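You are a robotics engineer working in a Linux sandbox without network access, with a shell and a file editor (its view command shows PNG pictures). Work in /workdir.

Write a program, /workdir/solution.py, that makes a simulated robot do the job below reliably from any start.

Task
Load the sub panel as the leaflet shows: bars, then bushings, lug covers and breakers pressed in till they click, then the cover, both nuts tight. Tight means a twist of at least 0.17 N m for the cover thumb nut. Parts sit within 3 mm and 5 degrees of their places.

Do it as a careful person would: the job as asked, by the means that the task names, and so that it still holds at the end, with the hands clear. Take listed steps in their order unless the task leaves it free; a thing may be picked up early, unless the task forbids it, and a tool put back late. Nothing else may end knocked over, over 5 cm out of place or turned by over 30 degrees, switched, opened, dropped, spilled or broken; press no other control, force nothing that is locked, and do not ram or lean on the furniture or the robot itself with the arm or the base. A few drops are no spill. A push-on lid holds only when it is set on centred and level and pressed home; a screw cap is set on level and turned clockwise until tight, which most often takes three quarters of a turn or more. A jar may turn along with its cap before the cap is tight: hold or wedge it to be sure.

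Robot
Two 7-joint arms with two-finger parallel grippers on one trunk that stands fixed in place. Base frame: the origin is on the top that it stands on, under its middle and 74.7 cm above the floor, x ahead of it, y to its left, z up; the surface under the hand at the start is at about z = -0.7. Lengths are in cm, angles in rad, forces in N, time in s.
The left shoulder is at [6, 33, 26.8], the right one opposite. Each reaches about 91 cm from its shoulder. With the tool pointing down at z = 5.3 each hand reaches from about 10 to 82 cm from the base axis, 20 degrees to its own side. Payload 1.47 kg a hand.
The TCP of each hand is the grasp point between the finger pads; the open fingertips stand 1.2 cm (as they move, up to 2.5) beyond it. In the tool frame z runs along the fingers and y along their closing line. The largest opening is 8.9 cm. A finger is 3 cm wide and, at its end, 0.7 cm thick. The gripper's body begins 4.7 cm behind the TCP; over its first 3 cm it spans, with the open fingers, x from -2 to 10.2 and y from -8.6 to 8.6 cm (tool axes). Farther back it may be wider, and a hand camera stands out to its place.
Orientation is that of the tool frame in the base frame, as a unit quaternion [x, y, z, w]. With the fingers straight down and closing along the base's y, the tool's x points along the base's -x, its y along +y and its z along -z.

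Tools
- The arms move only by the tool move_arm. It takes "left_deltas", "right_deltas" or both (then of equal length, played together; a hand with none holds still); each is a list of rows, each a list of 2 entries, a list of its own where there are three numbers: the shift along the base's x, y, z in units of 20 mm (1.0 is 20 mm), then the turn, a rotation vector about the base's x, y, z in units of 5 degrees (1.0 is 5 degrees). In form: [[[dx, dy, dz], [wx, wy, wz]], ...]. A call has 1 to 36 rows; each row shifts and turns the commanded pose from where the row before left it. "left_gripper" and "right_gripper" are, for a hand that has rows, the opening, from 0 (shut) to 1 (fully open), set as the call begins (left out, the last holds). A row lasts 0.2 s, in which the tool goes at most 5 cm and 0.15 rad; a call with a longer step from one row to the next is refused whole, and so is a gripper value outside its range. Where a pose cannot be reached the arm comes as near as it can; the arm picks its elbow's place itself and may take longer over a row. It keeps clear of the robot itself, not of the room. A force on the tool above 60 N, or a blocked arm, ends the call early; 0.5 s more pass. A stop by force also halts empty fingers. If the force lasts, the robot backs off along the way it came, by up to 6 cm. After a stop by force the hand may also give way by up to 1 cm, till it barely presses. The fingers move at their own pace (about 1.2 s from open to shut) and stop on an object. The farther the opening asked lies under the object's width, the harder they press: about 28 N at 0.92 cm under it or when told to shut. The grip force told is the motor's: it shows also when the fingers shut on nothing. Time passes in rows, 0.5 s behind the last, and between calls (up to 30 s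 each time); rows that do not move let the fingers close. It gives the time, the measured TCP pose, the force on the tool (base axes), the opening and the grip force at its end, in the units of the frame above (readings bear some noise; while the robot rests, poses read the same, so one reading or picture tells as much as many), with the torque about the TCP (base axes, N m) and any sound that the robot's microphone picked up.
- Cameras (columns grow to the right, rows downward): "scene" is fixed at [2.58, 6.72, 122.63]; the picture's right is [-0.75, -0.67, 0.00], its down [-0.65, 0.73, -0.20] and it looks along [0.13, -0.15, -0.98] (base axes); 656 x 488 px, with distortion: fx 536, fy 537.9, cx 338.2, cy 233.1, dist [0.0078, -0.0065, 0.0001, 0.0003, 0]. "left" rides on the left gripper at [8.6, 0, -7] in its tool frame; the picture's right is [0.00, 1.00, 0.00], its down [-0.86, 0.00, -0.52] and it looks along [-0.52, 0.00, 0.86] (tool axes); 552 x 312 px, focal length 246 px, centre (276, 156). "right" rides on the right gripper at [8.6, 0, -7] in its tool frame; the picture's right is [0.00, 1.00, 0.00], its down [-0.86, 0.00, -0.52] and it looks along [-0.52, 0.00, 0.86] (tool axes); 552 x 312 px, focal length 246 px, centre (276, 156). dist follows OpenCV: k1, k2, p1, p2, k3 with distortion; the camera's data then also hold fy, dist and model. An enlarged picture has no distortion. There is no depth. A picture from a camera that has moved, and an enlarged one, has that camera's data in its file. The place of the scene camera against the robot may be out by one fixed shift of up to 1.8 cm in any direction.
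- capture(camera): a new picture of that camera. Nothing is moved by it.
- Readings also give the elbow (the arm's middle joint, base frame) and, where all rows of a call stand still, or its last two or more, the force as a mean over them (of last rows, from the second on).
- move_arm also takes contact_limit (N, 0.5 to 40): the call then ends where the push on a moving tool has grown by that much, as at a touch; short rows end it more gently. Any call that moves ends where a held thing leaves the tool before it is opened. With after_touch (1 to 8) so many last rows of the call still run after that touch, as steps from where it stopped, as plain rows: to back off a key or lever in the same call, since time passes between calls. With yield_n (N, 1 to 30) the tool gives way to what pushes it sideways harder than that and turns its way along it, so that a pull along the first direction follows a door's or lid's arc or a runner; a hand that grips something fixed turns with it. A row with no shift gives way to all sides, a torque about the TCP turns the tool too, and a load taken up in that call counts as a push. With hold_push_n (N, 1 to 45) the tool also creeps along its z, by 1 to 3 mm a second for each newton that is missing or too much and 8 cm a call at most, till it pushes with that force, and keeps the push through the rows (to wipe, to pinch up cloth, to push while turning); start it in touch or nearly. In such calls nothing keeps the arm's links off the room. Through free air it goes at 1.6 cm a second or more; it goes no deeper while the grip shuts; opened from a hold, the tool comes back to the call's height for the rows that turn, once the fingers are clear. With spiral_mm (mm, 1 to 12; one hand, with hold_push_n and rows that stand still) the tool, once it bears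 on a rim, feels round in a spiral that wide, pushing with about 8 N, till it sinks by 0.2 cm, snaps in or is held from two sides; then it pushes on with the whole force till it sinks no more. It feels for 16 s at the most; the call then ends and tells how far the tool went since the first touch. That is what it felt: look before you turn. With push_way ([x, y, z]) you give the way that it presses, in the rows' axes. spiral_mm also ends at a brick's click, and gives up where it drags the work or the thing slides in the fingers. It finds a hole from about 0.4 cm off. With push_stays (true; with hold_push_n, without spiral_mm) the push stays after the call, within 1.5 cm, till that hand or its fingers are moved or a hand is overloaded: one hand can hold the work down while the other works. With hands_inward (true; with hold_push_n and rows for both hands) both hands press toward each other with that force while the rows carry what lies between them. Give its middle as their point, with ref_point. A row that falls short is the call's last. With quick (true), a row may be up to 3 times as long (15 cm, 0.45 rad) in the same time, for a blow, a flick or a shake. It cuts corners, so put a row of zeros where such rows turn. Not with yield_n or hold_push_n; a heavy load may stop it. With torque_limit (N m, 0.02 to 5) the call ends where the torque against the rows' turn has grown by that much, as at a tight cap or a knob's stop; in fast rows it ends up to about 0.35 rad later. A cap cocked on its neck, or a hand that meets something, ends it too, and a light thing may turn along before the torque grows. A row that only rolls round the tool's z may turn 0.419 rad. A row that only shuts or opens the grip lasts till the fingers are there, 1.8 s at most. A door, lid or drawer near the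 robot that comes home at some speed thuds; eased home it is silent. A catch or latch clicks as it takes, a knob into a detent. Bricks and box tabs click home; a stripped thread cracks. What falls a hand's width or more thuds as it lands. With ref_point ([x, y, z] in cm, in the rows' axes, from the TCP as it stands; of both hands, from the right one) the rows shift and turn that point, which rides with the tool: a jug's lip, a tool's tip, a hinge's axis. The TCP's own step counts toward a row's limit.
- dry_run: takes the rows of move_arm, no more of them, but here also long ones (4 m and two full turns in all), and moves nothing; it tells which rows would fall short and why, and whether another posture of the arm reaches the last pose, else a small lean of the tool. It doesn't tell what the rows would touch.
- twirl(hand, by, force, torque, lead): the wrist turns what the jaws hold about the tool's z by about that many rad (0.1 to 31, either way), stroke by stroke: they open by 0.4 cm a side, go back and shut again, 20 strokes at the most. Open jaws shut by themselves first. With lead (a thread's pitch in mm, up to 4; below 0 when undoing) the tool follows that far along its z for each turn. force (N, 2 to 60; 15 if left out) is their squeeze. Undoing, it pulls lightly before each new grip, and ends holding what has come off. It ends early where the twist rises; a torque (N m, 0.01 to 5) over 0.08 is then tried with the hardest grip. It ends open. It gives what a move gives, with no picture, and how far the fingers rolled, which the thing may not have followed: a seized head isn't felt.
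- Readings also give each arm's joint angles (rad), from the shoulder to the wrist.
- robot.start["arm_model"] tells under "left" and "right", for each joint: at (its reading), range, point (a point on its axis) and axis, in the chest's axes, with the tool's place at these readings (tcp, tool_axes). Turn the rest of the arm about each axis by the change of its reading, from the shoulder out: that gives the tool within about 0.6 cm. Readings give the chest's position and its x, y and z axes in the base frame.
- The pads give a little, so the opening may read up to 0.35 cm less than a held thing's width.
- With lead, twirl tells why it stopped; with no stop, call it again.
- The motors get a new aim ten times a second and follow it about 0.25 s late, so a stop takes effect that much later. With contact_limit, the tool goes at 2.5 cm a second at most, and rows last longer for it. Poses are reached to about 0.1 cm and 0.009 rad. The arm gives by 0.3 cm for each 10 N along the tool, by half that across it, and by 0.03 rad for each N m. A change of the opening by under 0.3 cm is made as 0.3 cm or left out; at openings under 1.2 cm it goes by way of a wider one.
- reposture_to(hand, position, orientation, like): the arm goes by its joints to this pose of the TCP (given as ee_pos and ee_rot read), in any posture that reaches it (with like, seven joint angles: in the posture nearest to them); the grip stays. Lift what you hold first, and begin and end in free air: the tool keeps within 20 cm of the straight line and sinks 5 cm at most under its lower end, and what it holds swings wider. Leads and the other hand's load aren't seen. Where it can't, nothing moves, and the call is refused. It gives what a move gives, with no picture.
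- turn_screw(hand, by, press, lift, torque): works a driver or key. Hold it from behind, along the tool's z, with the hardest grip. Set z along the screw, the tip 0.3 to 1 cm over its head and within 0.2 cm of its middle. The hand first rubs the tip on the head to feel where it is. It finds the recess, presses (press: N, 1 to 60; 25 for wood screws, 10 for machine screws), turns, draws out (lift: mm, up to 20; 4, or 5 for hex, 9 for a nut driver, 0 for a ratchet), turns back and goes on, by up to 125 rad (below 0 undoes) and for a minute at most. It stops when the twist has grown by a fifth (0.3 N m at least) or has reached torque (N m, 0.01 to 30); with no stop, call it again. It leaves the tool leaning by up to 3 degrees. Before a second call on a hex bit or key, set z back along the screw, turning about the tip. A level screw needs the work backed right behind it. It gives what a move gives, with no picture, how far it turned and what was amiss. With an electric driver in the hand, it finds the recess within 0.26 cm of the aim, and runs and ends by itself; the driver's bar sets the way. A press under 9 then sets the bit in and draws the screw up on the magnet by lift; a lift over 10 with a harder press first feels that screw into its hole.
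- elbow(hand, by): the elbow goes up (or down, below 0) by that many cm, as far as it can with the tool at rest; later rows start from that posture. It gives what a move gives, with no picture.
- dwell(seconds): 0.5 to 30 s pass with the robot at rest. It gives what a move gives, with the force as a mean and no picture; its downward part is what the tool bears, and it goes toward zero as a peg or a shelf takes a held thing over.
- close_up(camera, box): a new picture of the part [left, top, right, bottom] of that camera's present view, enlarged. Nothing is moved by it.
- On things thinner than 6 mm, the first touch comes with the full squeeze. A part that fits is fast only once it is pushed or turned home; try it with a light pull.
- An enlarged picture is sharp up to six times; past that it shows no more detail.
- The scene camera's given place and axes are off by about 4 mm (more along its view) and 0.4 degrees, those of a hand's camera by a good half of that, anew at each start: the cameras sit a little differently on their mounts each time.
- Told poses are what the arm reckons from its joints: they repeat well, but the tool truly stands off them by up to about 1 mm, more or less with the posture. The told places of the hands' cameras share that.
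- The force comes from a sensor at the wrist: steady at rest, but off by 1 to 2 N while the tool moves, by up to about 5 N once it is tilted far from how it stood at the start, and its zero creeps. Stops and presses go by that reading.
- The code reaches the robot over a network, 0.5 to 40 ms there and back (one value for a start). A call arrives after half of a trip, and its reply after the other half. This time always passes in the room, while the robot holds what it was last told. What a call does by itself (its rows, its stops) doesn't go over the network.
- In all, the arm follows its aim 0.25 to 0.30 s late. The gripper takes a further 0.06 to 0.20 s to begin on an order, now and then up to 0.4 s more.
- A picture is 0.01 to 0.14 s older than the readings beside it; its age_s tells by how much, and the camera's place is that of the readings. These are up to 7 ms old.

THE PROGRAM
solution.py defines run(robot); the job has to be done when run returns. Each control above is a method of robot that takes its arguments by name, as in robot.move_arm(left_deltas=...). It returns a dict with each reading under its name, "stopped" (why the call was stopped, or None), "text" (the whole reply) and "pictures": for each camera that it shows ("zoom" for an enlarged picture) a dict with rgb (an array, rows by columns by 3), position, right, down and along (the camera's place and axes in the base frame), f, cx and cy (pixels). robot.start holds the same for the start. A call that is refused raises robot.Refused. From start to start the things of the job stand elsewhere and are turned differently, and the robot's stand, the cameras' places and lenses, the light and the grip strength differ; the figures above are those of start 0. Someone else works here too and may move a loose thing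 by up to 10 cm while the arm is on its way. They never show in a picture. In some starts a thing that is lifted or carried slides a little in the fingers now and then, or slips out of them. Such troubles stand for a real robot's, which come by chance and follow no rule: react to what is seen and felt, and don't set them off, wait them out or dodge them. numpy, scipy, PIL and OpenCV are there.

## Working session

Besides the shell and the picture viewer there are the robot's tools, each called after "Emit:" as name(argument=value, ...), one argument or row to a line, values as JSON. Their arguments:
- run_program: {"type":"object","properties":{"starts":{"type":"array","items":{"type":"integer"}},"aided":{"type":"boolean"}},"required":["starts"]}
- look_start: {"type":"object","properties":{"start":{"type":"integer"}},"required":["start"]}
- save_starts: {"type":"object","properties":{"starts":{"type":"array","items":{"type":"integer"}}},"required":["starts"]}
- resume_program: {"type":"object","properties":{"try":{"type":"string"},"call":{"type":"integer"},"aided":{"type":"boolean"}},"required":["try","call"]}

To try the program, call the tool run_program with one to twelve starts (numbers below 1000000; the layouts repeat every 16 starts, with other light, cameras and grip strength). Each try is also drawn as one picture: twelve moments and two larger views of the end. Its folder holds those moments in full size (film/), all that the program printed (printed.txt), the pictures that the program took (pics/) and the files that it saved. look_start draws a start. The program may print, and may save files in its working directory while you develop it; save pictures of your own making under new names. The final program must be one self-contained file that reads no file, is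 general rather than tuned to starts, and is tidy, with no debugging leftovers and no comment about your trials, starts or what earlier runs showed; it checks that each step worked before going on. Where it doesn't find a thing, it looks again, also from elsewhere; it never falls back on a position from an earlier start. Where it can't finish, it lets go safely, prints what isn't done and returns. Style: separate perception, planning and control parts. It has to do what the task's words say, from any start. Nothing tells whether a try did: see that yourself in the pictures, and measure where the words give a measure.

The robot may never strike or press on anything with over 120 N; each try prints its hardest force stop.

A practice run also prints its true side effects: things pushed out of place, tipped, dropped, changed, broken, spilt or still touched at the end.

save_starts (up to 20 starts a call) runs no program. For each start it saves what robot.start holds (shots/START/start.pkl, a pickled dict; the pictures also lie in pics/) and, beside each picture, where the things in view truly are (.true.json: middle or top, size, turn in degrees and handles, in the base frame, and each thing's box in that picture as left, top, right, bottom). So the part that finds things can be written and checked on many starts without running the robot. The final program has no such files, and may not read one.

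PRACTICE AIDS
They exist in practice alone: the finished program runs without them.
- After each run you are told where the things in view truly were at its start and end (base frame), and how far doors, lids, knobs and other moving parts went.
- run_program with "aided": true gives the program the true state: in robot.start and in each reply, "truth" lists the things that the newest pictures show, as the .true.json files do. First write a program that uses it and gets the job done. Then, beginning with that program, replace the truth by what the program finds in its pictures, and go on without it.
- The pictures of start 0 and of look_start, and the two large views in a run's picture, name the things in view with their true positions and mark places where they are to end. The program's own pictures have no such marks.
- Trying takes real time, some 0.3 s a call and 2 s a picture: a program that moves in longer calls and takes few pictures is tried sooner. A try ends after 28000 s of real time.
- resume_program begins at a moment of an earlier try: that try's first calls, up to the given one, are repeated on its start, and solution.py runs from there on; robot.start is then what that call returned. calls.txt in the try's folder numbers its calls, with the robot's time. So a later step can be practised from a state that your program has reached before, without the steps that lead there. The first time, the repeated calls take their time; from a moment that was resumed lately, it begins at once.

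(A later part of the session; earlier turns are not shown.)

```bash
cd /workdir; ls; ls src dev data; wc -l src/*; cat src/a_geometry.py src/b_models.py
```

```text
data
dev
mont.py
pics
runs
shots
solution.py
src
start0
data:
cal.pkl
survey16.pkl
survey17.pkl
survey18.pkl
survey19.pkl
survey20.pkl
survey21.pkl
survey22.pkl
survey23.pkl
survey24.pkl
survey25.pkl
survey26.pkl
survey27.pkl
survey28.pkl
survey29.pkl
survey30.pkl
survey31.pkl

dev:
V1.pkl
cal4.pkl
chk_grip.py
dims.py
kin0.py
kin1.py
lib.py
mk.sh
pole.py
t_cal.py
t_cam.py
t_col.py
t_det.py
t_kin.py
t_leaf.py
t_map.py
t_parts.py
t_seg.py
tl.py
tri1.py
x1.py
x2.py
x3.py
x4.py
x5.py
x6.py
x_base.py

src:
a_geometry.py
b_models.py
c1_vision.py
c2_table.py
d_motion.py
f_control.py
  237 src/a_geometry.py
  180 src/b_models.py
  271 src/c1_vision.py
  183 src/c2_table.py
  245 src/d_motion.py
  104 src/f_control.py
 1220 total
"""Load the sub panel: bars, bushings, lug covers, breakers, cover and nuts.

The file has five parts: geometry and models, perception, planning, control,
and the job itself. Lengths are in cm, forces in N, poses are 4 x 4 matrices
in the base frame unless a name or comment says otherwise.
"""
import heapq
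import itertools
from dataclasses import dataclass, field
from functools import cached_property, lru_cache

import cv2
import numpy as np
from scipy import ndimage
from scipy.spatial.transform import Rotation

RANDOM = np.random.default_rng(0)


class Trouble(Exception):
    """A step did not work out; the caller may try it another way."""


# =============================================================================
# Geometry
# =============================================================================

def shift(x=0.0, y=0.0, z=0.0):
    pose = np.eye(4)
    pose[:3, 3] = x, y, z
    return pose


def twist(step):
    """The pose of a shift step[:3] and a rotation vector step[3:]."""
    pose = shift(*step[:3])
    pose[:3, :3] = Rotation.from_rotvec(step[3:]).as_matrix()
    return pose


def turn(axis, degrees):
    step = np.zeros(6)
    step[3 + "xyz".index(axis)] = np.radians(degrees)
    return twist(step)


def inverse(pose):
    return np.linalg.inv(pose)


def moved(pose, points):
    """Points (n, 3) carried by one pose, or by each of a stack of poses."""
    return points @ np.swapaxes(pose[..., :3, :3], -1, -2) + pose[..., None, :3, 3]


def gap(start, end):
    """Shift and rotation vector, in base axes, from one pose to another."""
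    spin = end[..., :3, :3] @ np.swapaxes(start[..., :3, :3], -1, -2)
    return np.concatenate([end[..., :3, 3] - start[..., :3, 3],
                           Rotation.from_matrix(spin).as_rotvec()], axis=-1)


def nudged(pose, step):
    """The pose after a shift and a turn about its own origin, in base axes."""
    return shift(*pose[:3, 3]) @ twist(step) @ shift(*-pose[:3, 3]) @ pose


def raised(pose, height):
    return shift(z=height) @ pose


def heading(pose):
    """Direction of the pose's x axis on the table, in degrees."""
    return np.degrees(np.arctan2(pose[1, 0], pose[0, 0]))


def length(vectors):
    return np.linalg.norm(vectors, axis=-1)


def spread(half, spacing):
    """Evenly spaced values from -half to half, both ends included."""
    return np.linspace(-half, half, int(np.ceil(2 * half / spacing)) + 1)


class Shape:
    """A set of boxes and cylinders. One without height is a flat mark."""

    def __init__(self, poses=(), halves=(), rounds=()):
        self.poses = np.reshape(poses, (-1, 4, 4))
        self.halves = np.reshape(halves, (-1, 3)).astype(float)
        self.rounds = np.array(rounds, bool).reshape(-1)

    def __add__(self, other):
        return Shape(np.concatenate([self.poses, other.poses]),
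                     np.concatenate([self.halves, other.halves]),
                     np.concatenate([self.rounds, other.rounds]))

    def __getitem__(self, index):
        return Shape(self.poses[index], self.halves[index], self.rounds[index])

    def at(self, pose):
        return Shape(pose @ self.poses, self.halves, self.rounds)

    def grown(self, margin):
        solid = self.halves[:, 2] > 0
        return Shape(self.poses[solid], self.halves[solid] + margin, self.rounds[solid])

    def near(self, point, reach):
        """Only the solids that may come within reach of a point."""
        local = np.einsum("ki,kij->kj", point - self.poses[:, :3, 3], self.poses[:, :3, :3])
        return self[length(np.maximum(np.abs(local) - self.halves, 0)) < reach]

    def cut(self, height):
        """The solids that reach through a height, drawn out far above and below it."""
        rise = np.abs(self.poses[:, 2, :3])
        through = np.abs(self.poses[:, 2, 3] - height) < (rise * self.halves).sum(1)
        upright = rise[:, 2] > 0.9
        return Shape(self.poses[through], (self.halves + 50 * (rise > 0.9))[through],
                     (self.rounds & upright)[through])

    def solids(self):
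        for pose, half, is_round in zip(self.poses, self.halves, self.rounds):
            if half[2] > 0:
                yield pose, half, is_round

    def distance(self, points, reach=10.0):
        """Signed distance of each point from the solids, at most reach."""
        flat = points.reshape(-1, 3).astype(np.float32).T.copy()
        nearest = np.full(flat.shape[1], reach, np.float32)
        for pose, half, is_round in self.solids():
            bound = np.abs(pose[:3, :3]) @ half + reach
            close = np.flatnonzero((np.abs(flat[0] - np.float32(pose[0, 3])) < bound[0])
                                   & (np.abs(flat[1] - np.float32(pose[1, 3])) < bound[1])
                                   & (np.abs(flat[2] - np.float32(pose[2, 3])) < bound[2]))
            local = pose[:3, :3].T @ (flat[:, close] - pose[:3, 3:])
            over = np.abs(local) - half[:, None]
            if is_round:
                over = np.stack([np.hypot(local[0], local[1]) - half[0], over[2]])
            outside = np.sqrt((np.maximum(over, 0) ** 2).sum(0))
            nearest[close] = np.minimum(nearest[close], outside + np.minimum(over.max(0), 0))
        return nearest.reshape(points.shape[:-1])

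    def hides(self, eye, points):
        """Whether a solid lies between the eye and each point."""
        hidden = np.zeros(len(points), bool)
        for pose, half, is_round in self.solids():
            origin = (eye - pose[:3, 3]) @ pose[:3, :3]
            rays = ((points - eye) @ pose[:3, :3]).T + 1e-9
            near = (-np.sign(rays) * half[:, None] - origin[:, None]) / rays
            far = (np.sign(rays) * half[:, None] - origin[:, None]) / rays
            enter, leave = np.maximum(near.max(0), 0), np.minimum(far.min(0), 1)
            if is_round:
                square = rays[0] ** 2 + rays[1] ** 2
                middle = -(origin[:2] @ rays[:2]) / square
                root = middle ** 2 - (origin[:2] @ origin[:2] - half[0] ** 2) / square
                root = np.sqrt(np.maximum(root, 0))
                enter, leave = np.maximum(enter, middle - root), np.minimum(leave, middle + root)
            hidden |= enter < leave
        return hidden

    def skin(self, spacing):
        """Points all over the surfaces of the solids."""
        parts = []
        for pose, half, is_round in self.solids():
            grid = np.stack(np.meshgrid(*[spread(h, spacing) for h in half]), -1).reshape(-1, 3)
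            grid = grid[(np.abs(grid) > half - 1e-6).any(1)]
            if is_round:
                grid[:, :2] *= np.minimum(1, half[0] / (length(grid[:, :2]) + 1e-9))[:, None]
            parts.append(moved(pose, grid))
        return np.concatenate(parts)

    def outline(self, eye, spacing):
        """Points and directions of the edges that show to the eye."""
        points, tangents = [], []
        for pose, half, is_round in zip(self.poses, self.halves, self.rounds):
            edges = cylinder_edges if is_round else box_edges
            for spots, tangent in edges(half, (eye - pose[:3, 3]) @ pose[:3, :3], spacing):
                points.append(moved(pose, spots))
                tangents.append(np.broadcast_to(tangent, spots.shape) @ pose[:3, :3].T)
        if not points:
            return np.zeros((0, 3)), np.zeros((0, 3))
        points, tangents = np.concatenate(points), np.concatenate(tangents)
        free = ~self.grown(-0.02).hides(eye, points)
        return points[free], tangents[free]


def stations(half, spacing):
    """Places along an edge that keep clear of its ends."""
    count = max(1, int(round(2 * half / spacing)))
    return (np.arange(count) + 0.5 - count / 2) * 2 * max(half - 0.1, half / 2) / count


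def box_edges(half, eye, spacing):
    for axis in range(3):
        first, second = (axis + 1) % 3, (axis + 2) % 3
        for signs in itertools.product((-1, 1), repeat=2):
            corner = np.zeros(3)
            corner[[first, second]] = np.array(signs)
            if half[2] == 0:
                shows = corner[2] > 0 and eye[2] > 0
            else:
                shows = (corner * eye > half)[[first, second]].any()
            if shows and half[axis] > 0.2:
                tangent = np.eye(3)[axis]
                yield corner * half + stations(half[axis], spacing)[:, None] * tangent, tangent


def cylinder_edges(half, eye, spacing):
    radius, up = half[0], np.array([0.0, 0.0, 1.0])
    angles = np.linspace(0, 2 * np.pi, max(8, int(2 * np.pi * radius / spacing)), endpoint=False)
    out = np.stack([np.cos(angles), np.sin(angles), 0 * angles], 1)
    for sign in (1, -1) if half[2] else (1,):
        shows = (sign * eye[2] > half[2]) | ((out @ eye > radius) & (half[2] > 0))
        yield out[shows] * radius + sign * half[2] * up, np.cross(up, out[shows])
    away = np.hypot(eye[0], eye[1])
    if half[2] > 0.2 and away > 2 * radius:
        for sign in (1, -1):
            angle = np.arctan2(eye[1], eye[0]) + sign * np.arccos(radius / away)
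            foot = radius * np.array([np.cos(angle), np.sin(angle), 0])
            yield foot + stations(half[2], spacing)[:, None] * up, up


def box(x, y, z):
    """A box from a (low, high) pair, or from a half width, along each axis."""
    ends = np.array([sorted(a) if np.ndim(a) else (-a, a) for a in (x, y, z)], float)
    return Shape(shift(*ends.mean(1)), (ends[:, 1] - ends[:, 0]) / 2, [False])


def cylinder(x, y, diameter, z):
    return Shape(shift(x, y, np.mean(z)), [diameter / 2, diameter / 2, (z[1] - z[0]) / 2], [True])


def union(shapes):
    return sum(shapes, Shape())


# =============================================================================
# Models: the panel, its parts and the robot
# =============================================================================
# The panel's frame lies on the table under its middle. Its x runs along the
# row of breakers, away from the lugs; its y points to the neutral bar.

FLOOR, PAN, RIM = 2.1, 4.5, 8.8
PITCH = 2.54
PIN_X, PIN_Y, POST_TOP = 5.5, 6.3, 4.4
HOLE_X, HOLE_Y = 12.6, 3.0
LUG_X, LUG_Y, LUG_FOOT = -12.8, 2.6, 3.7
STUDS, STUD_TOP = ((-13.6, 7.1), (13.6, -7.1)), 10.4
COVER_THICK, KNOB_Y = 0.25, 5.0
SHOULDER, FACE = 4.2, 5.6
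LABEL_Y = (-0.59, 1.23)
# The row of breakers: each label, its middle in pitches and its poles.
WAYS = (("60 A", -3.0, 2), ("20 A", -1.5, 1), ("15 A", -0.5, 1),
        ("30 A", 1.0, 2), ("GFI", 2.5, 1), ("15 A", 3.5, 1))

LABELS = union(box((x * PITCH - n * PITCH / 2 + 0.19, x * PITCH + n * PITCH / 2 - 0.19),
                   LABEL_Y, (PAN, PAN)) for _, x, n in WAYS)
CASE = union([box(15.25, (8.5 * s, 8.75 * s), (FLOOR - 0.2, RIM)) for s in (-1, 1)]
             + [box((15.0 * s, 15.25 * s), 8.75, (FLOOR - 0.2, RIM)) for s in (-1, 1)]
             + [box(15.0, 8.5, (FLOOR - 0.2, FLOOR))])
BATTENS = union(box((7 * s, 11 * s), 10.85, (0, FLOOR - 0.25)) for s in (-1, 1))
INSIDE = union(
    [box(10.35, 3.9, (FLOOR, PAN)), box((-13.6, -10.35), 3.9, (FLOOR, LUG_FOOT))]
    + [box(10.35, (3.9 * s, 4.15 * s), (FLOOR, 5.1)) for s in (-1, 1)]
    + [box((x * PITCH - 0.055, x * PITCH + 0.055), (2.03, 3.23), (PAN, 5.5))
       for x in np.arange(-3.5, 4)]
    + [cylinder(PIN_X * a, PIN_Y * b, d, z) for a in (-1, 1) for b in (-1, 1)
       for d, z in ((1.4, (FLOOR, POST_TOP)), (0.5, (POST_TOP, 5.6)))]
    + [box((LUG_X - 0.7, LUG_X + 0.7), (LUG_Y * s - 0.7, LUG_Y * s + 0.7), (LUG_FOOT, 5.2))
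       for s in (-1, 1)]
    + [cylinder(HOLE_X, HOLE_Y * s, 2.2, (FLOOR, FLOOR)) for s in (-1, 1)]
    + [cylinder(x, y, d, z) for x, y in STUDS
       for d, z in ((1.4, (FLOOR, RIM)), (0.6, (RIM, STUD_TOP)))])
PANEL = CASE + INSIDE + LABELS

# The leaflet's frame lies under the middle of its front edge, x pointing behind it.
LEAFLET_FACE = box((0, 29.7), 21.0, (-0.2, 0)).at(turn("y", -62))
LEAFLET = LEAFLET_FACE + box((7, 19.5), 16.0, (0, 12))


# How paints show: red and blue against green, then lightness against the table, all as logs.
PAINTS = {"black": (0, 0, -0.8), "grey": (0, 0, 0.2), "white": (0, 0, 0.65),
          "copper": (0.5, -0.45, 0.1), "yellow": (0.26, -1.4, 0.5), "red": (1.0, -0.2, -0.1),
          "orange": (0.62, -0.67, 0.1), "blue": (-0.38, 0.58, -0.15), "green": (-0.5, -0.42, -0.5)}


@dataclass(frozen=True, eq=False)
class Kind:
    """A kind of part. Its frame lies under its middle when it stands as it will in the panel."""

    name: str
    shape: Shape
    paints: tuple   # the colours of its first solids
    rests: tuple    # the turns from upright into each outline that it can show on the table
    twins: tuple    # the turns about its middle that change that outline little
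    folds: int      # how many ways round it fits its place; 0 if any way does
    faces: tuple    # boxes and cylinders that the fingers may take across their y; the first seats it

    @cached_property
    def middle(self):
        points = self.shape.skin(1.0)
        return shift(*(points.min(0) + points.max(0)) / 2)

    def lying(self, attitude):
        """Its pose in that attitude with its middle over the origin and its lowest point at 0."""
        pose = attitude @ inverse(self.middle)
        return raised(pose, -moved(pose, self.shape.skin(0.5))[:, 2].min())

    def lookalikes(self, pose):
        return [pose @ self.middle @ twin @ inverse(self.middle) for twin in self.twins]


SAME, QUARTER = np.eye(4), turn("z", 90)
ON_SIDE, ON_END = turn("y", 90), turn("x", 90)


def breaker(name, poles, body, toggle, extra=Shape()):
    """The slot that takes the stab is at the +y end; the toggle is nearer the other."""
    side = poles * PITCH / 2 - 0.05
    block, crown = box(side, 3.78, (0, SHOULDER)), box(side, 2.18, (SHOULDER, FACE))
    shape = block + box(side - 0.7, (-1.2, -0.4), (FACE, 6.6)) + crown + extra
    faces = (crown, block, box(3.78, side, (0, SHOULDER)).at(QUARTER),
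             box(side, (0, FACE), (-2.18, -0.8)).at(ON_END))
    return Kind(name, shape, (body, toggle), (ON_SIDE, SAME, ON_END), (SAME, turn("z", 180)), 1, faces)


def bar(name, metal):
    block = box(7.0, 0.55, (0, 1.6))
    marks = [cylinder(x, 0, 0.6, (1.6, 1.6)) for x in (-PIN_X, *range(-4, 5), PIN_X)]
    return Kind(name, block + union(marks), (metal,), (SAME, ON_END), (SAME, turn("x", 180)), 2,
                (block, box(7.0, (0, 1.6), 0.55).at(ON_END)))


NEUTRAL_BAR, GROUND_BAR = bar("neutral bar", "grey"), bar("ground bar", "copper")
BREAKERS = {"60 A": breaker("60 A breaker", 2, "black", "red"),
            "30 A": breaker("30 A breaker", 2, "grey", "green"),
            "20 A": breaker("20 A breaker", 1, "grey", "orange"),
            "15 A": breaker("15 A breaker", 1, "black", "blue"),
            "GFI": breaker("GFI breaker", 1, "white", "black", cylinder(0, 0.3, 0.7, (FACE, 5.85)))}
HEAD, CUBE, DISC = cylinder(0, 0, 2.9, (0.8, 2.3)), box(1.05, 1.05, (0, 2.1)), cylinder(0, 0, 2.6, (0, 1.5))
BUSHING = Kind("bushing", HEAD + cylinder(0, 0, 2.15, (0, 0.8)) + cylinder(0, 0, 1.7, (2.3, 2.3))
               + cylinder(0, 0, 1.7, (0, 0)).at(turn("x", 180)), ("black",), (SAME, ON_END),
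               (SAME, turn("x", 180)), 0, (HEAD,))
LUG_COVER = Kind("lug cover", CUBE + box(0.75, 0.75, (0, 0)).at(turn("x", 180)), ("yellow",),
                 (SAME,), (SAME, turn("x", 180), *(turn(a, d) for a in "xy" for d in (-90, 90))), 4,
                 (CUBE,))
NUT = Kind("thumb nut", DISC + cylinder(0, 0, 0.66, (1.5, 1.5)), ("grey",), (SAME, ON_END),
           (SAME,), 0, (DISC,))
KNOBS = tuple(cylinder(0, KNOB_Y * s, 2.17, (1.4, 2.5)) for s in (-1, 1))
COVER = Kind("cover", union(
    [box(15.55, 9.05, (0, COVER_THICK)), *KNOBS, box(10.2, 2.35, (COVER_THICK, COVER_THICK))]
    + [cylinder(0, KNOB_Y * s, 1.35, (COVER_THICK, 1.4)) for s in (-1, 1)]
    + [cylinder(x, y, 0.82, (COVER_THICK, COVER_THICK)) for x, y in STUDS]),
    ("grey", "black"), (SAME,), (SAME,), 2, KNOBS[:1])

# What belongs to the robot's stand: the camera mast and the arms' base plates.
MAST = (cylinder(0, 0, 11.0, (-2, 9)) + box((-11, 7.5), 3.0, (9, 12))
        + cylinder(0, 0, 5.0, (0, 70)).at(shift(-0.5, 0, 11) @ turn("y", -12))
        + box((-24, 0), 9.0, (70, 92)))
PLATES = union(box((-4, 13.6), (26.4 * s, 39.6 * s), (-2, 0))
               + cylinder(6, 33 * s, 12.8, (0, 1.2)) for s in (-1, 1))
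COLUMNS = union(cylinder(6, 33 * s, 11.0, (0, 32)) for s in (-1, 1))

OPEN = 8.88
CAMERA = np.array([[0, -0.8555, -0.5178, 8.6], [1, 0, 0, 0],
                   [0, -0.5178, 0.8555, -7.0], [0, 0, 0, 1]])
# Capsules round the right arm standing straight up, from its shoulder: the
# number of joints before the link, two ends and a radius.
LINKS = ((0, (0, 0, -22), (0, 0, -11), 5.0),
         (1, (0, 0, -11), (0, 0, 0), 5.0), (1, (0, 0, 0), (0, 5, 0), 5.2),
         (2, (0, 8.5, 0), (0, 8.5, 11), 5.2), (2, (0, 8.5, 11), (0, 0, 15), 5.0),
         (3, (0, 0, 17), (5, 0, 28.5), 5.0), (3, (5.25, 0, 29.3), (5.25, -4, 29.3), 5.0),
         (4, (5.25, -8.5, 29.3), (-1, -8, 39), 4.6), (4, (-1, -8, 39), (-2.5, 0, 42), 4.6),
         (4, (-2.5, 0, 42), (-2.5, 0, 49), 4.5),
         (5, (-2.5, 0, 49), (-2.5, -6.5, 58), 3.6), (5, (-2.5, -6.5, 58), (-2.5, -6, 63.5), 4.0),
         (6, (-2.5, -4, 63.5), (-2.5, 0, 63.5), 4.6), (6, (-2.5, 0, 63.5), (-10.1, 0, 62), 4.5),
         (6, (-10.1, 0, 61), (-10.1, 0, 71), 4.3))


def fingertip(opening):
    """How far the fingertips stand beyond the TCP; they swing on 5.5 cm links."""
    return np.sqrt(5.5 ** 2 - (opening / 2 - 0.89) ** 2) - 3.0


def strut(start, end, half_x, half_thick):
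    """A box between two (y, z) places of the tool frame."""
    (y, z), along = np.add(start, end) / 2, np.subtract(end, start)
    angle = np.degrees(np.arctan2(along[1], along[0]))
    return box(half_x, length(along) / 2, half_thick).at(shift(0, y, z) @ turn("x", angle))


def fingers_shape(opening):
    y, tip = opening / 2, fingertip(opening)
    elbow = (np.interp(opening, (0, 2.9, 5.3, OPEN), (4.8, 6.1, 7.1, 8.2)),
             np.interp(opening, (0, 2.9, 5.3, OPEN), (-4.0, -4.5, -5.3, -6.8)))
    joint, heel = (y + 1.05, tip - 4.6), (y + 2.9, tip - 6.2)
    finger = (box(1.5, (y, y + 0.65), (tip - 3.9, tip))
              + box(0.85, (y + 0.65, y + 1.25), (tip - 3.9, tip - 1.0))
              + box(1.4, (y + 0.3, y + 1.7), (tip - 5.3, tip - 3.9))
              + strut(joint, heel, 1.3, 0.65) + strut(heel, elbow, 0.7, 0.6)
              + strut(np.add(elbow, (0.1, 0.4)), (3.5, -9.3), 0.7, 0.55)
              + strut(joint, (2.0, -7.6), 1.4, 0.6))
    return finger + finger.at(turn("z", 180))


HOUSING = (box(2.6, 5.2, (-8.0, -4.7)) + box(3.5, 5.2, (-15.0, -8.0))
           + box((-5.7, -3.3), 1.7, (-11.8, -7.8)))
CAMERA_CASE = box(1.3, 1.3, (-2.7, -0.2)).at(CAMERA) + box((3.5, 8), 0.6, (-12, -8.5))


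@lru_cache(maxsize=None)
def gripper_points(opening):
    return np.concatenate([fingers_shape(opening).skin(0.8), HOUSING.skin(1.8),
                           CAMERA_CASE.skin(1.4)])
```

```bash
cd /workdir; cat src/c1_vision.py src/c2_table.py
```

```text
# =============================================================================
# Perception: pictures, and models fitted to their edges
# =============================================================================

class Lens:
    """What is learnt of one camera: how it sits on its hand, and how it shows colours."""

    def __init__(self):
        self.fix = np.eye(4)
        self.table, self.grey = np.array([-0.15, -0.25]), np.zeros(2)

    @property
    def contrast(self):
        return length(self.table - self.grey)

    def learn_colours(self, views):
        """Most of what shows over the work area is either green table or grey."""
        area = np.stack(np.meshgrid(np.arange(15, 60), np.arange(-50, 50), 0), -1).reshape(-1, 3)
        colours = np.concatenate([v.colours(area[v.sees(area)]) for v in views
                                  if v.lens is self and v.sees(area).any()])
        tints = tint(colours[(colours.max(1) > 40) & (colours.max(1) < 240)])
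        is_table = tints.sum(1) < np.percentile(tints.sum(1), 60)
        for _ in range(5):
            self.table, self.grey = (np.median(tints[k], axis=0) for k in (is_table, ~is_table))
            is_table = length(tints - self.table) < length(tints - self.grey)


class View:
    """A picture from a hand's camera, and where it was taken from."""

    def __init__(self, shot, lens, tool, opening):
        self.rgb, self.lens, self.tool = shot["rgb"], lens, tool
        self.told = shift(*shot["position"])
        axes = np.transpose([shot["right"], shot["down"], shot["along"]])
        self.told[:3, :3] = Rotation.from_matrix(axes).as_matrix()
        self.focal, self.centre = shot["f"], np.array([shot["cx"], shot["cy"]]) - 0.5
        self.fingers = fingers_shape(opening).grown(0.15).at(tool)

    @property
    def camera(self):
        return self.told @ self.lens.fix

    @property
    def eye(self):
        return self.camera[:3, 3]

    @cached_property
    def smooth(self):
        return cv2.GaussianBlur(self.rgb.astype(np.float32), (0, 0), 0.8)

    @cached_property
    def grain(self):
        """The slope that a faint edge has to beat."""
        return 2.5 * float(np.median(length(self.smooth[::3, 2:] - self.smooth[::3, :-2]))) + 2

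    @cached_property
    def edge_field(self):
        """For each pixel the direction across its edge, as a vector of twice the angle."""
        dx, dy = (cv2.Sobel(self.smooth, -1, *order) / 4 for order in ((1, 0), (0, 1)))
        xx, yy, xy = ((a * b).sum(2) for a, b in ((dx, dx), (dy, dy), (dx, dy)))
        return np.dstack([xx - yy, 2 * xy]) / (xx + yy + 2 * self.grain ** 2)[..., None]

    def project(self, points):
        camera = self.camera
        local = (points - camera[:3, 3]) @ camera[:3, :3]
        return self.centre + self.focal * local[..., :2] / np.maximum(local[..., 2:], 1e-3)

    def rays(self, pixels):
        local = (pixels - self.centre) / self.focal
        return np.concatenate([local, np.ones_like(local[..., :1])], -1) @ self.camera[:3, :3].T

    def on_level(self, pixels, height):
        """The points at that height which the pixels show."""
        rays = self.rays(pixels)
        return self.eye + rays * (height - self.eye[2]) / np.minimum(rays[..., 2:], -1e-3)

    def scale(self, point):
        """Pixels to the cm at a point."""
        return self.focal / max(1.0, (point - self.eye) @ self.camera[:3, 2])

    def frames(self, pixels, border=3):
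        return ((pixels > border) & (pixels < np.array(self.rgb.shape[1::-1]) - border - 1)).all(-1)

    def sees(self, points, blockers=Shape()):
        seen = self.frames(self.project(points))
        seen[seen] = ~(self.fingers + blockers).hides(self.eye, points[seen])
        return seen

    def colours(self, points):
        return sample(self.rgb, self.project(points)[None])[0].astype(float)

    def covered(self, shape):
        """A mask of the pixels that the solids cover."""
        mask, camera = np.zeros(self.rgb.shape[:2], np.uint8), self.camera
        for k, half in enumerate(shape.halves):
            points = shape[k].skin(max(half.min(), half.max() / 4))
            points = points[(points - camera[:3, 3]) @ camera[:3, 2] > 2]
            if len(points):
                cv2.fillConvexPoly(mask, cv2.convexHull(np.int32(self.project(points))), 1)
        return mask.astype(bool)

    @cached_property
    def bare_colour(self):
        """The colour of the bare table here, or None if too little of it shows."""
        colours = self.smooth[::3, ::3].reshape(-1, 3)
        bare = length(tint(colours) - self.lens.table) < 0.3 * self.lens.contrast
        return np.median(colours[bare], axis=0) if bare.mean() > 0.03 else None

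    @cached_property
    def clutter(self):
        """0 where the picture shows bare table, 1 where it shows anything else."""
        if self.bare_colour is None:
            return np.ones(self.rgb.shape[:2], np.float32)
        off = length(tint(self.smooth) - tint(self.bare_colour)) / self.lens.contrast
        dark = 1 - 2 * self.smooth[..., 1] / self.bare_colour[1]
        robot = self.covered(self.fingers + MAST + COLUMNS)
        return np.maximum.reduce([2.5 * off - 0.6, 3 * dark - 0.7, robot]).clip(0, 1).astype("f4")

    def likeness(self, points, paint):
        """From 0 to 1, how much each point looks like the paint."""
        colours, wanted = self.colours(points), np.array(PAINTS[paint])
        off = length(tint(colours) - self.lens.grey - wanted[:2]) / (0.12 + 0.4 * length(wanted[:2]))
        if self.bare_colour is not None:
            light = np.log((colours.max(1) + 1) / self.bare_colour[1])
            off = np.hypot(off, (np.maximum(light, -0.8) - wanted[2]) / 0.5)
        return np.exp(-off ** 2 / 2) * sample(self.clutter, self.project(points)[None])[0]


def tint(rgb):
    """Red and blue against green, on a scale that brightness does not change."""
    logs = np.log(rgb + 6.0)
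    return logs[..., ::2] - logs[..., 1:2]


def sample(image, pixels):
    """The image between its pixels, at an array (rows, columns, 2) of places."""
    return cv2.remap(image, pixels.astype(np.float32), None, cv2.INTER_LINEAR,
                     borderMode=cv2.BORDER_REPLICATE)


def edge_normals(view, points, tangents):
    """Where edge points show in the view, and the direction across each edge."""
    pixels = view.project(points)
    along = view.project(points + 0.05 * tangents) - pixels
    along /= length(along)[..., None] + 1e-9
    return pixels, along[..., ::-1] * (1, -1)


def visible_edges(view, shape, pose, blockers, spacing):
    """Edge points and their directions, in the shape's frame, that the view shows."""
    points, tangents = shape.outline(moved(inverse(pose), view.eye[None])[0], spacing)
    seen = view.sees(moved(pose, points), blockers)
    return points[seen], tangents[seen]


def nearest_edges(view, pixels, normals, reach):
    """How far along its normal the likeliest edge lies from each pixel, and how clear it is."""
    steps = np.arange(-int(2 * reach) - 3, int(2 * reach) + 4) / 2
    line = pixels[:, None] + steps[:, None] * normals[:, None]
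    aside = normals[:, None, ::-1] * (1.5, -1.5)
    profile = sum(sample(view.smooth, line + k * aside) for k in (-1, 0, 1)) / 3
    slope = length(profile[:, 4:] - profile[:, :-4])
    before, here, after = slope[:, :-2], slope[:, 1:-1], slope[:, 2:]
    clear = np.where((here >= before) & (here > after), here ** 2 / (here ** 2 + view.grain ** 2), 0)
    best = np.argmax(clear * here ** 0.3 * np.exp(-(steps[3:-3] / reach) ** 2), axis=1)
    before, here, after, clear = (a[np.arange(len(best)), best] for a in (before, here, after, clear))
    between = 0.25 * (after - before) / np.maximum(2 * here - before - after, 1e-6)
    return steps[3:-3][best] + np.clip(between, -0.25, 0.25), clear


def edge_equations(view, pose, points, tangents, reach):
    """For each edge point: its miss in pixels, its weight, and how pose and lens move it."""
    placed, camera = moved(pose, points), view.camera
    pixels, normals = edge_normals(view, placed, tangents @ pose[:3, :3].T)
    misses, clear = nearest_edges(view, pixels, normals, reach)
    local = (placed - camera[:3, 3]) @ camera[:3, :3]
    across = np.concatenate([normals, -(normals * local[:, :2] / local[:, 2:]).sum(1)[:, None]], 1)
    across *= view.focal / local[:, 2:]
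    pull = across @ camera[:3, :3].T
    by_pose = np.concatenate([pull, np.cross(placed - pose[:3, 3], pull)], 1)
    by_lens = -np.concatenate([across, np.cross(local, across)], 1)
    return misses, clear, by_pose, by_lens


def robust_step(slopes, misses, weights, reach, drift, leeway):
    """The step that explains the misses best, where going far beyond the leeway costs."""
    step, stiffness = np.zeros(len(leeway)), 1 / np.maximum(leeway, 1e-5) ** 2
    for width in (reach, reach / 2, reach / 3):
        trust = weights / (1 + ((misses - slopes @ step) / width) ** 2) ** 2
        normal = slopes.T @ (slopes * trust[:, None]) + np.diag(stiffness)
        step = np.linalg.solve(normal, slopes.T @ (trust * misses) - stiffness * drift)
    return step


def fit(shape, pose, views, leeway, blockers=Shape(), reach=0.4, spacing=0.3, prior=None):
    """Draw a pose onto the edges in the views, from up to about reach cm away.

    The leeway tells how far it may go from the prior along and about each base
    axis. Gives the pose and the share of its edges that the views bear out.
    """
    prior, support = pose if prior is None else prior, 0.0
    for stage, share in enumerate((1, 0.7, 0.5, 0.35, 0.25, 0.15, 0.1)):
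        if stage in (0, 3):
            edges = [(v, *visible_edges(v, shape, pose, blockers, spacing)) for v in views]
            edges = [e for e in edges if len(e[1]) > 3]
        if not edges:
            return pose, 0.0
        reaches = [max(1.5, share * reach * v.scale(pose[:3, 3])) for v, _, _ in edges]
        rows = [edge_equations(v, pose, p, t, r) for (v, p, t), r in zip(edges, reaches)]
        misses, clear, slopes, _ = map(np.concatenate, zip(*rows))
        pose = nudged(pose, robust_step(slopes, misses, clear, np.mean(reaches),
                                        gap(prior, pose), np.array(leeway, float)))
        support = float(np.mean(clear * (np.abs(misses) < 1.3)))
    return pose, support


def edge_support(shape, poses, views, blockers=Shape(), blur=0.15, spacing=0.5):
    """How well the views bear out the edges at each of many poses that lie near the first."""
    total, count = np.zeros(len(poses)), 1e-9
    for view in views:
        points, tangents = visible_edges(view, shape, poses[0], blockers, spacing)
        if len(points) < 4:
            continue
        width = max(0.6, blur * view.scale(poses[0][:3, 3]))
        doubled = cv2.GaussianBlur(view.edge_field, (0, 0), width) * max(1, 0.8 * width)
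        pixels, n = edge_normals(view, moved(poses, points),
                                 tangents @ np.swapaxes(poses[:, :3, :3], 1, 2))
        found = sample(doubled, pixels)
        total += ((found[..., 0] * (n[..., 0] ** 2 - n[..., 1] ** 2)
                   + found[..., 1] * 2 * n[..., 0] * n[..., 1]) * view.frames(pixels)).sum(1)
        count += len(points)
    return total / count


def search(shape, pose, views, scatter, blockers=Shape(), blur=0.3, spacing=0.5):
    """The best pose among random ones about a guess, drawn ever closer."""
    guesses, scatter = pose[None], np.array(scatter, float)
    for share in (1, 0.4, 0.15):
        steps = RANDOM.uniform(-1, 1, (700, 6)) * scatter * share
        steps[0] = 0
        poses = guesses[np.arange(len(steps)) % len(guesses)].copy()
        poses[:, :3, :3] = Rotation.from_rotvec(steps[:, 3:]).as_matrix() @ poses[:, :3, :3]
        poses[:, :3, 3] += steps[:, :3]
        scores = edge_support(shape, poses, views, blockers, blur * share ** 0.5, spacing)
        guesses = poses[np.argsort(-scores)[:6]]
    return guesses[0]


def calibrate(pose, views):
    """Fit the panel's pose together with the way each camera sits on its hand."""
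    lenses = list(dict.fromkeys(v.lens for v in views))
    leeway = np.array([9, 9, 9, 0, 0, 1] + [0.3, 0.3, 0.3, 0.01, 0.01, 0.01] * len(lenses))
    for stage, reach in enumerate((0.7, 0.5, 0.4, 0.3, 0.25, 0.2, 0.15, 0.12, 0.1, 0.1)):
        if stage % 4 == 0:
            edges = [(v, *visible_edges(v, PANEL, pose, Shape(), 0.6)) for v in views]
        rows, reaches = [], []
        for view, points, tangents in edges:
            if len(points) > 3:
                reaches.append(max(1.5, reach * view.scale(pose[:3, 3])))
                misses, clear, by_pose, by_lens = edge_equations(view, pose, points, tangents,
                                                                 reaches[-1])
                slopes = np.hstack([by_pose] + [by_lens * (k is view.lens) for k in lenses])
                rows.append((slopes, misses, clear))
        drift = np.concatenate([np.zeros(6)] + [gap(np.eye(4), k.fix) for k in lenses])
        step = robust_step(*map(np.concatenate, zip(*rows)), np.mean(reaches), drift, leeway)
        pose = nudged(pose, step[:6])
        for lens, change in zip(lenses, step[6:].reshape(-1, 6)):
            lens.fix = lens.fix @ twist(change)
    return pose


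# =============================================================================
# Perception: what lies where on the table
# =============================================================================

class TableMap:
    """Level slices through the room, carved out wherever a view sees bare table behind."""

    def __init__(self, views, table, low, high, cell):
        self.views, self.table, self.cell, self.low = views, table, cell, np.array(low, float)
        self.size = tuple(np.ceil((high - self.low) / cell).astype(int))
        self.slices = {}

    def places(self, height):
        """The middles of all cells at a height over the table: (rows, columns, 3)."""
        x, y = np.meshgrid(*[self.low[k] + self.cell * np.arange(self.size[k]) for k in (0, 1)])
        return np.dstack([x, y, np.full_like(x, self.table + height)])

    def slice(self, height):
        """1 where something may be at that height over the table, 0 where nothing is."""
        height = round(height, 1)
        if height not in self.slices:
            filled = np.ones(self.size[::-1], np.float32)
            for view in self.views:
                lens = np.diag([view.focal, view.focal, 1.0])
                lens[:2, 2] = view.centre
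                grid = np.diag([self.cell, self.cell, 0.0])
                grid[:, 2] = np.append(self.low, self.table + height) - view.eye
                mapping = lens @ view.camera[:3, :3].T @ grid
                seen = cv2.warpPerspective(view.clutter, mapping, self.size, borderValue=1,
                                           flags=cv2.INTER_LINEAR | cv2.WARP_INVERSE_MAP)
                depth = (mapping[2, 0] * np.arange(self.size[0]) + mapping[2, 2]
                         + mapping[2, 1] * np.arange(self.size[1])[:, None])
                np.minimum(filled, seen, out=filled, where=depth > 0)
            self.slices[height] = filled
        return self.slices[height]

    def matches(self, shape, height, known=Shape(), count=1):
        """Scores and poses at which the shape's cut at a height suits the map, the best first.

        Cells that the known things take up speak neither for nor against it.
        """
        filled = self.slice(height).copy()
        filled[known.distance(self.places(height), 1) < 0.2] = 0.4
        section = shape.cut(height - 0.1)
        radius = length(shape.skin(1.0)[:, :2]).max()
        cells = int(radius / self.cell) + 6
        x, y = np.meshgrid(*[self.cell * np.arange(-cells, cells + 1)] * 2)
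        points = np.dstack([x, y, np.full_like(x, height)])
        best, yaws, first = np.full_like(filled, -1), np.zeros_like(filled), None
        for yaw in np.linspace(0, 360, 4 * int(0.7 * radius / self.cell + 1), endpoint=False):
            away = section.at(turn("z", yaw)).distance(points) / self.cell
            inside, ring = away < -0.5, (away > 1) & (away < 4)
            if first is None:
                first = inside
            elif (first != inside).sum() < 3:
                break
            kernel = np.float32(inside / inside.sum() - ring / ring.sum())
            scores = cv2.filter2D(filled, -1, kernel, borderType=cv2.BORDER_REPLICATE)
            yaws[scores > best] = yaw
            best = np.maximum(best, scores)
        found = []
        for _ in range(count):
            _, score, _, cell = cv2.minMaxLoc(best)
            place = self.low + self.cell * np.array(cell)
            found.append((score, shift(*place, self.table) @ turn("z", yaws[cell[::-1]])))
            cv2.circle(best, cell, int(0.6 * radius / self.cell) + 2, -1, -1)
        return found


def showing(views, point, count, beyond=10):
    """The views that show a point most sharply, or miss it by few pixels."""
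    return sorted((v for v in views if v.frames(v.project(point), -beyond)
                   and (point - v.eye) @ v.camera[:3, 2] > 0), key=lambda v: -v.scale(point))[:count]


def find_panel(chart):
    """The panel's pose: first from its rim, then which way round from its insides."""
    _, pose = chart.matches(box(15.25, 8.75, (0, RIM)), RIM)[0]
    views = showing(chart.views, pose[:3, 3], 12, 40)
    found = []
    for way in (0, 180):
        guess = search(PANEL, pose @ turn("z", way), views, (1.2, 1.2, 1.2, 0, 0, 0.06),
                       blur=0.6, spacing=1.5)
        found.append(fit(PANEL, guess, views, (1, 1, 1, 0, 0, 0.1), reach=0.6, spacing=1.0))
    return max(found, key=lambda f: f[1])


def find_leaflet(chart, known):
    """The leaflet's pose from the line that it stands on, or None if there is none."""
    score, pose = chart.matches(box((0, 10), 21.0, (0, 1)), 0.5, known)[0]
    found = [fit(LEAFLET_FACE, pose @ way, chart.views, (2, 2, 0, 0, 0, 0.1), reach=1.5, spacing=1.0)
             for way in (SAME, shift(x=10) @ turn("z", 180))]
    pose, support = max(found, key=lambda f: f[1])
    return pose if support > 0.25 else None


def find_cover(chart, known):
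    """The cover lies on a wooden rest, and may slope."""
    plate = box(15.3, 8.8, (0, 2))
    found = []
    for _, pose in chart.matches(plate, 1.6, known, 2):
        views = showing(chart.views, pose[:3, 3], 10, 250)
        pose = search(COVER.shape, raised(pose, 1.3), views, (1.5, 1.5, 1, 0.1, 0.1, 0.06),
                      blur=0.6, spacing=1.0)
        found.append(fit(COVER.shape, pose, views, (1, 1, 1, 0.1, 0.1, 0.1), reach=0.8, spacing=0.6))
    pose, support = max(found, key=lambda f: f[1])
    return pose if support > 0.35 else None


def paint_match(kind, pose, views, blockers):
    """From 0 to 1, how well the part's colours show where they should."""
    matches = []
    for k, paint in enumerate(kind.paints):
        solid, rest = kind.shape[k].at(pose), kind.shape[np.arange(len(kind.shape.poses)) != k]
        points = solid.grown(-0.2).skin(max(0.3, solid.halves.max() / 4))
        if k == 0:
            points = raised_points(points[points[:, 2] > points[:, 2].max() - 0.2], 0.2)
        shown = [(v, points[v.sees(points, blockers + rest.at(pose))]) for v in views]
        scores = [v.likeness(seen, paint) for v, seen in shown if len(seen)]
        matches.append(np.concatenate(scores).mean() if scores else 0.3)
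    return float(np.mean(matches))


def raised_points(points, height):
    return points + (0, 0, height)


def judge(kind, pose, views, blockers, reach=0.6):
    """Fit a lying part near a pose, and tell which of its lookalike poses it is in.

    Gives the pose, and from 0 to 1 how well its edges and its colours show.
    """
    leeway = (1, 1, 0.1, 0, 0, 0.3)
    pose, _ = fit(kind.shape, pose, views, leeway, blockers, reach)
    options = []
    for rank, twin in enumerate(kind.lookalikes(pose)):
        edges = edge_support(kind.shape, twin[None], views, blockers, blur=0.04, spacing=0.25)[0]
        colours = paint_match(kind, twin, views, blockers)
        options.append((edges + colours - 0.03 * (twin[2, 2] < 0.9), rank, twin, colours))
    _, _, pose, colours = max(options)
    pose, edges = fit(kind.shape, pose, views, leeway, blockers, 0.25)
    return pose, edges, colours


def sightings(chart, kinds, known):
    """Likely poses for parts of these kinds, which are all of one size: (score, kind, pose)."""
    found = []
    for attitude in kinds[0].rests:
        lying = kinds[0].lying(attitude)
        body = kinds[0].shape[0].at(lying)
        height = body.skin(0.5)[:, 2].max()
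        if body.rounds[0] and attitude[2, 2] < 0.5:
            height *= 0.7
        for outline, spot in chart.matches(kinds[0].shape.at(lying), height, known, len(kinds) + 2):
            if outline < 0.45:
                break
            pose = spot @ lying
            views, blockers = showing(chart.views, pose[:3, 3], 7), known.near(pose[:3, 3], 12)
            for kind in dict.fromkeys(kinds):
                if max(paint_match(kind, p, views[:4], blockers) for p in kind.lookalikes(pose)[:2]) > 0.2:
                    fitted, edges, colours = judge(kind, pose, views, blockers)
                    if edges > 0.3 and colours > 0.3:
                        found.append((outline + edges + colours, kind, fitted))
    return sorted(found, key=lambda f: -f[0])


def find_parts(chart, kinds, known):
    """Poses on the table for as many of the listed kinds as show: a list of (kind, pose)."""
    def size(kind):
        return tuple(-kind.shape.halves[0][[1, 0]].round(1) * kind.shape.halves[0].prod().round(1))

    placed = []
    for _, group in itertools.groupby(sorted(kinds, key=size), key=size):
        wanted = list(group)
        for score, kind, pose in sightings(chart, wanted, known):
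            body = kind.shape[0].at(pose).grown(-0.4).skin(1.0)
            if kind in wanted and score > 1.5 and known.distance(body).min() > 0:
                wanted.remove(kind)
                placed.append((kind, pose))
                known = known + kind.shape.at(pose)
    return placed
```

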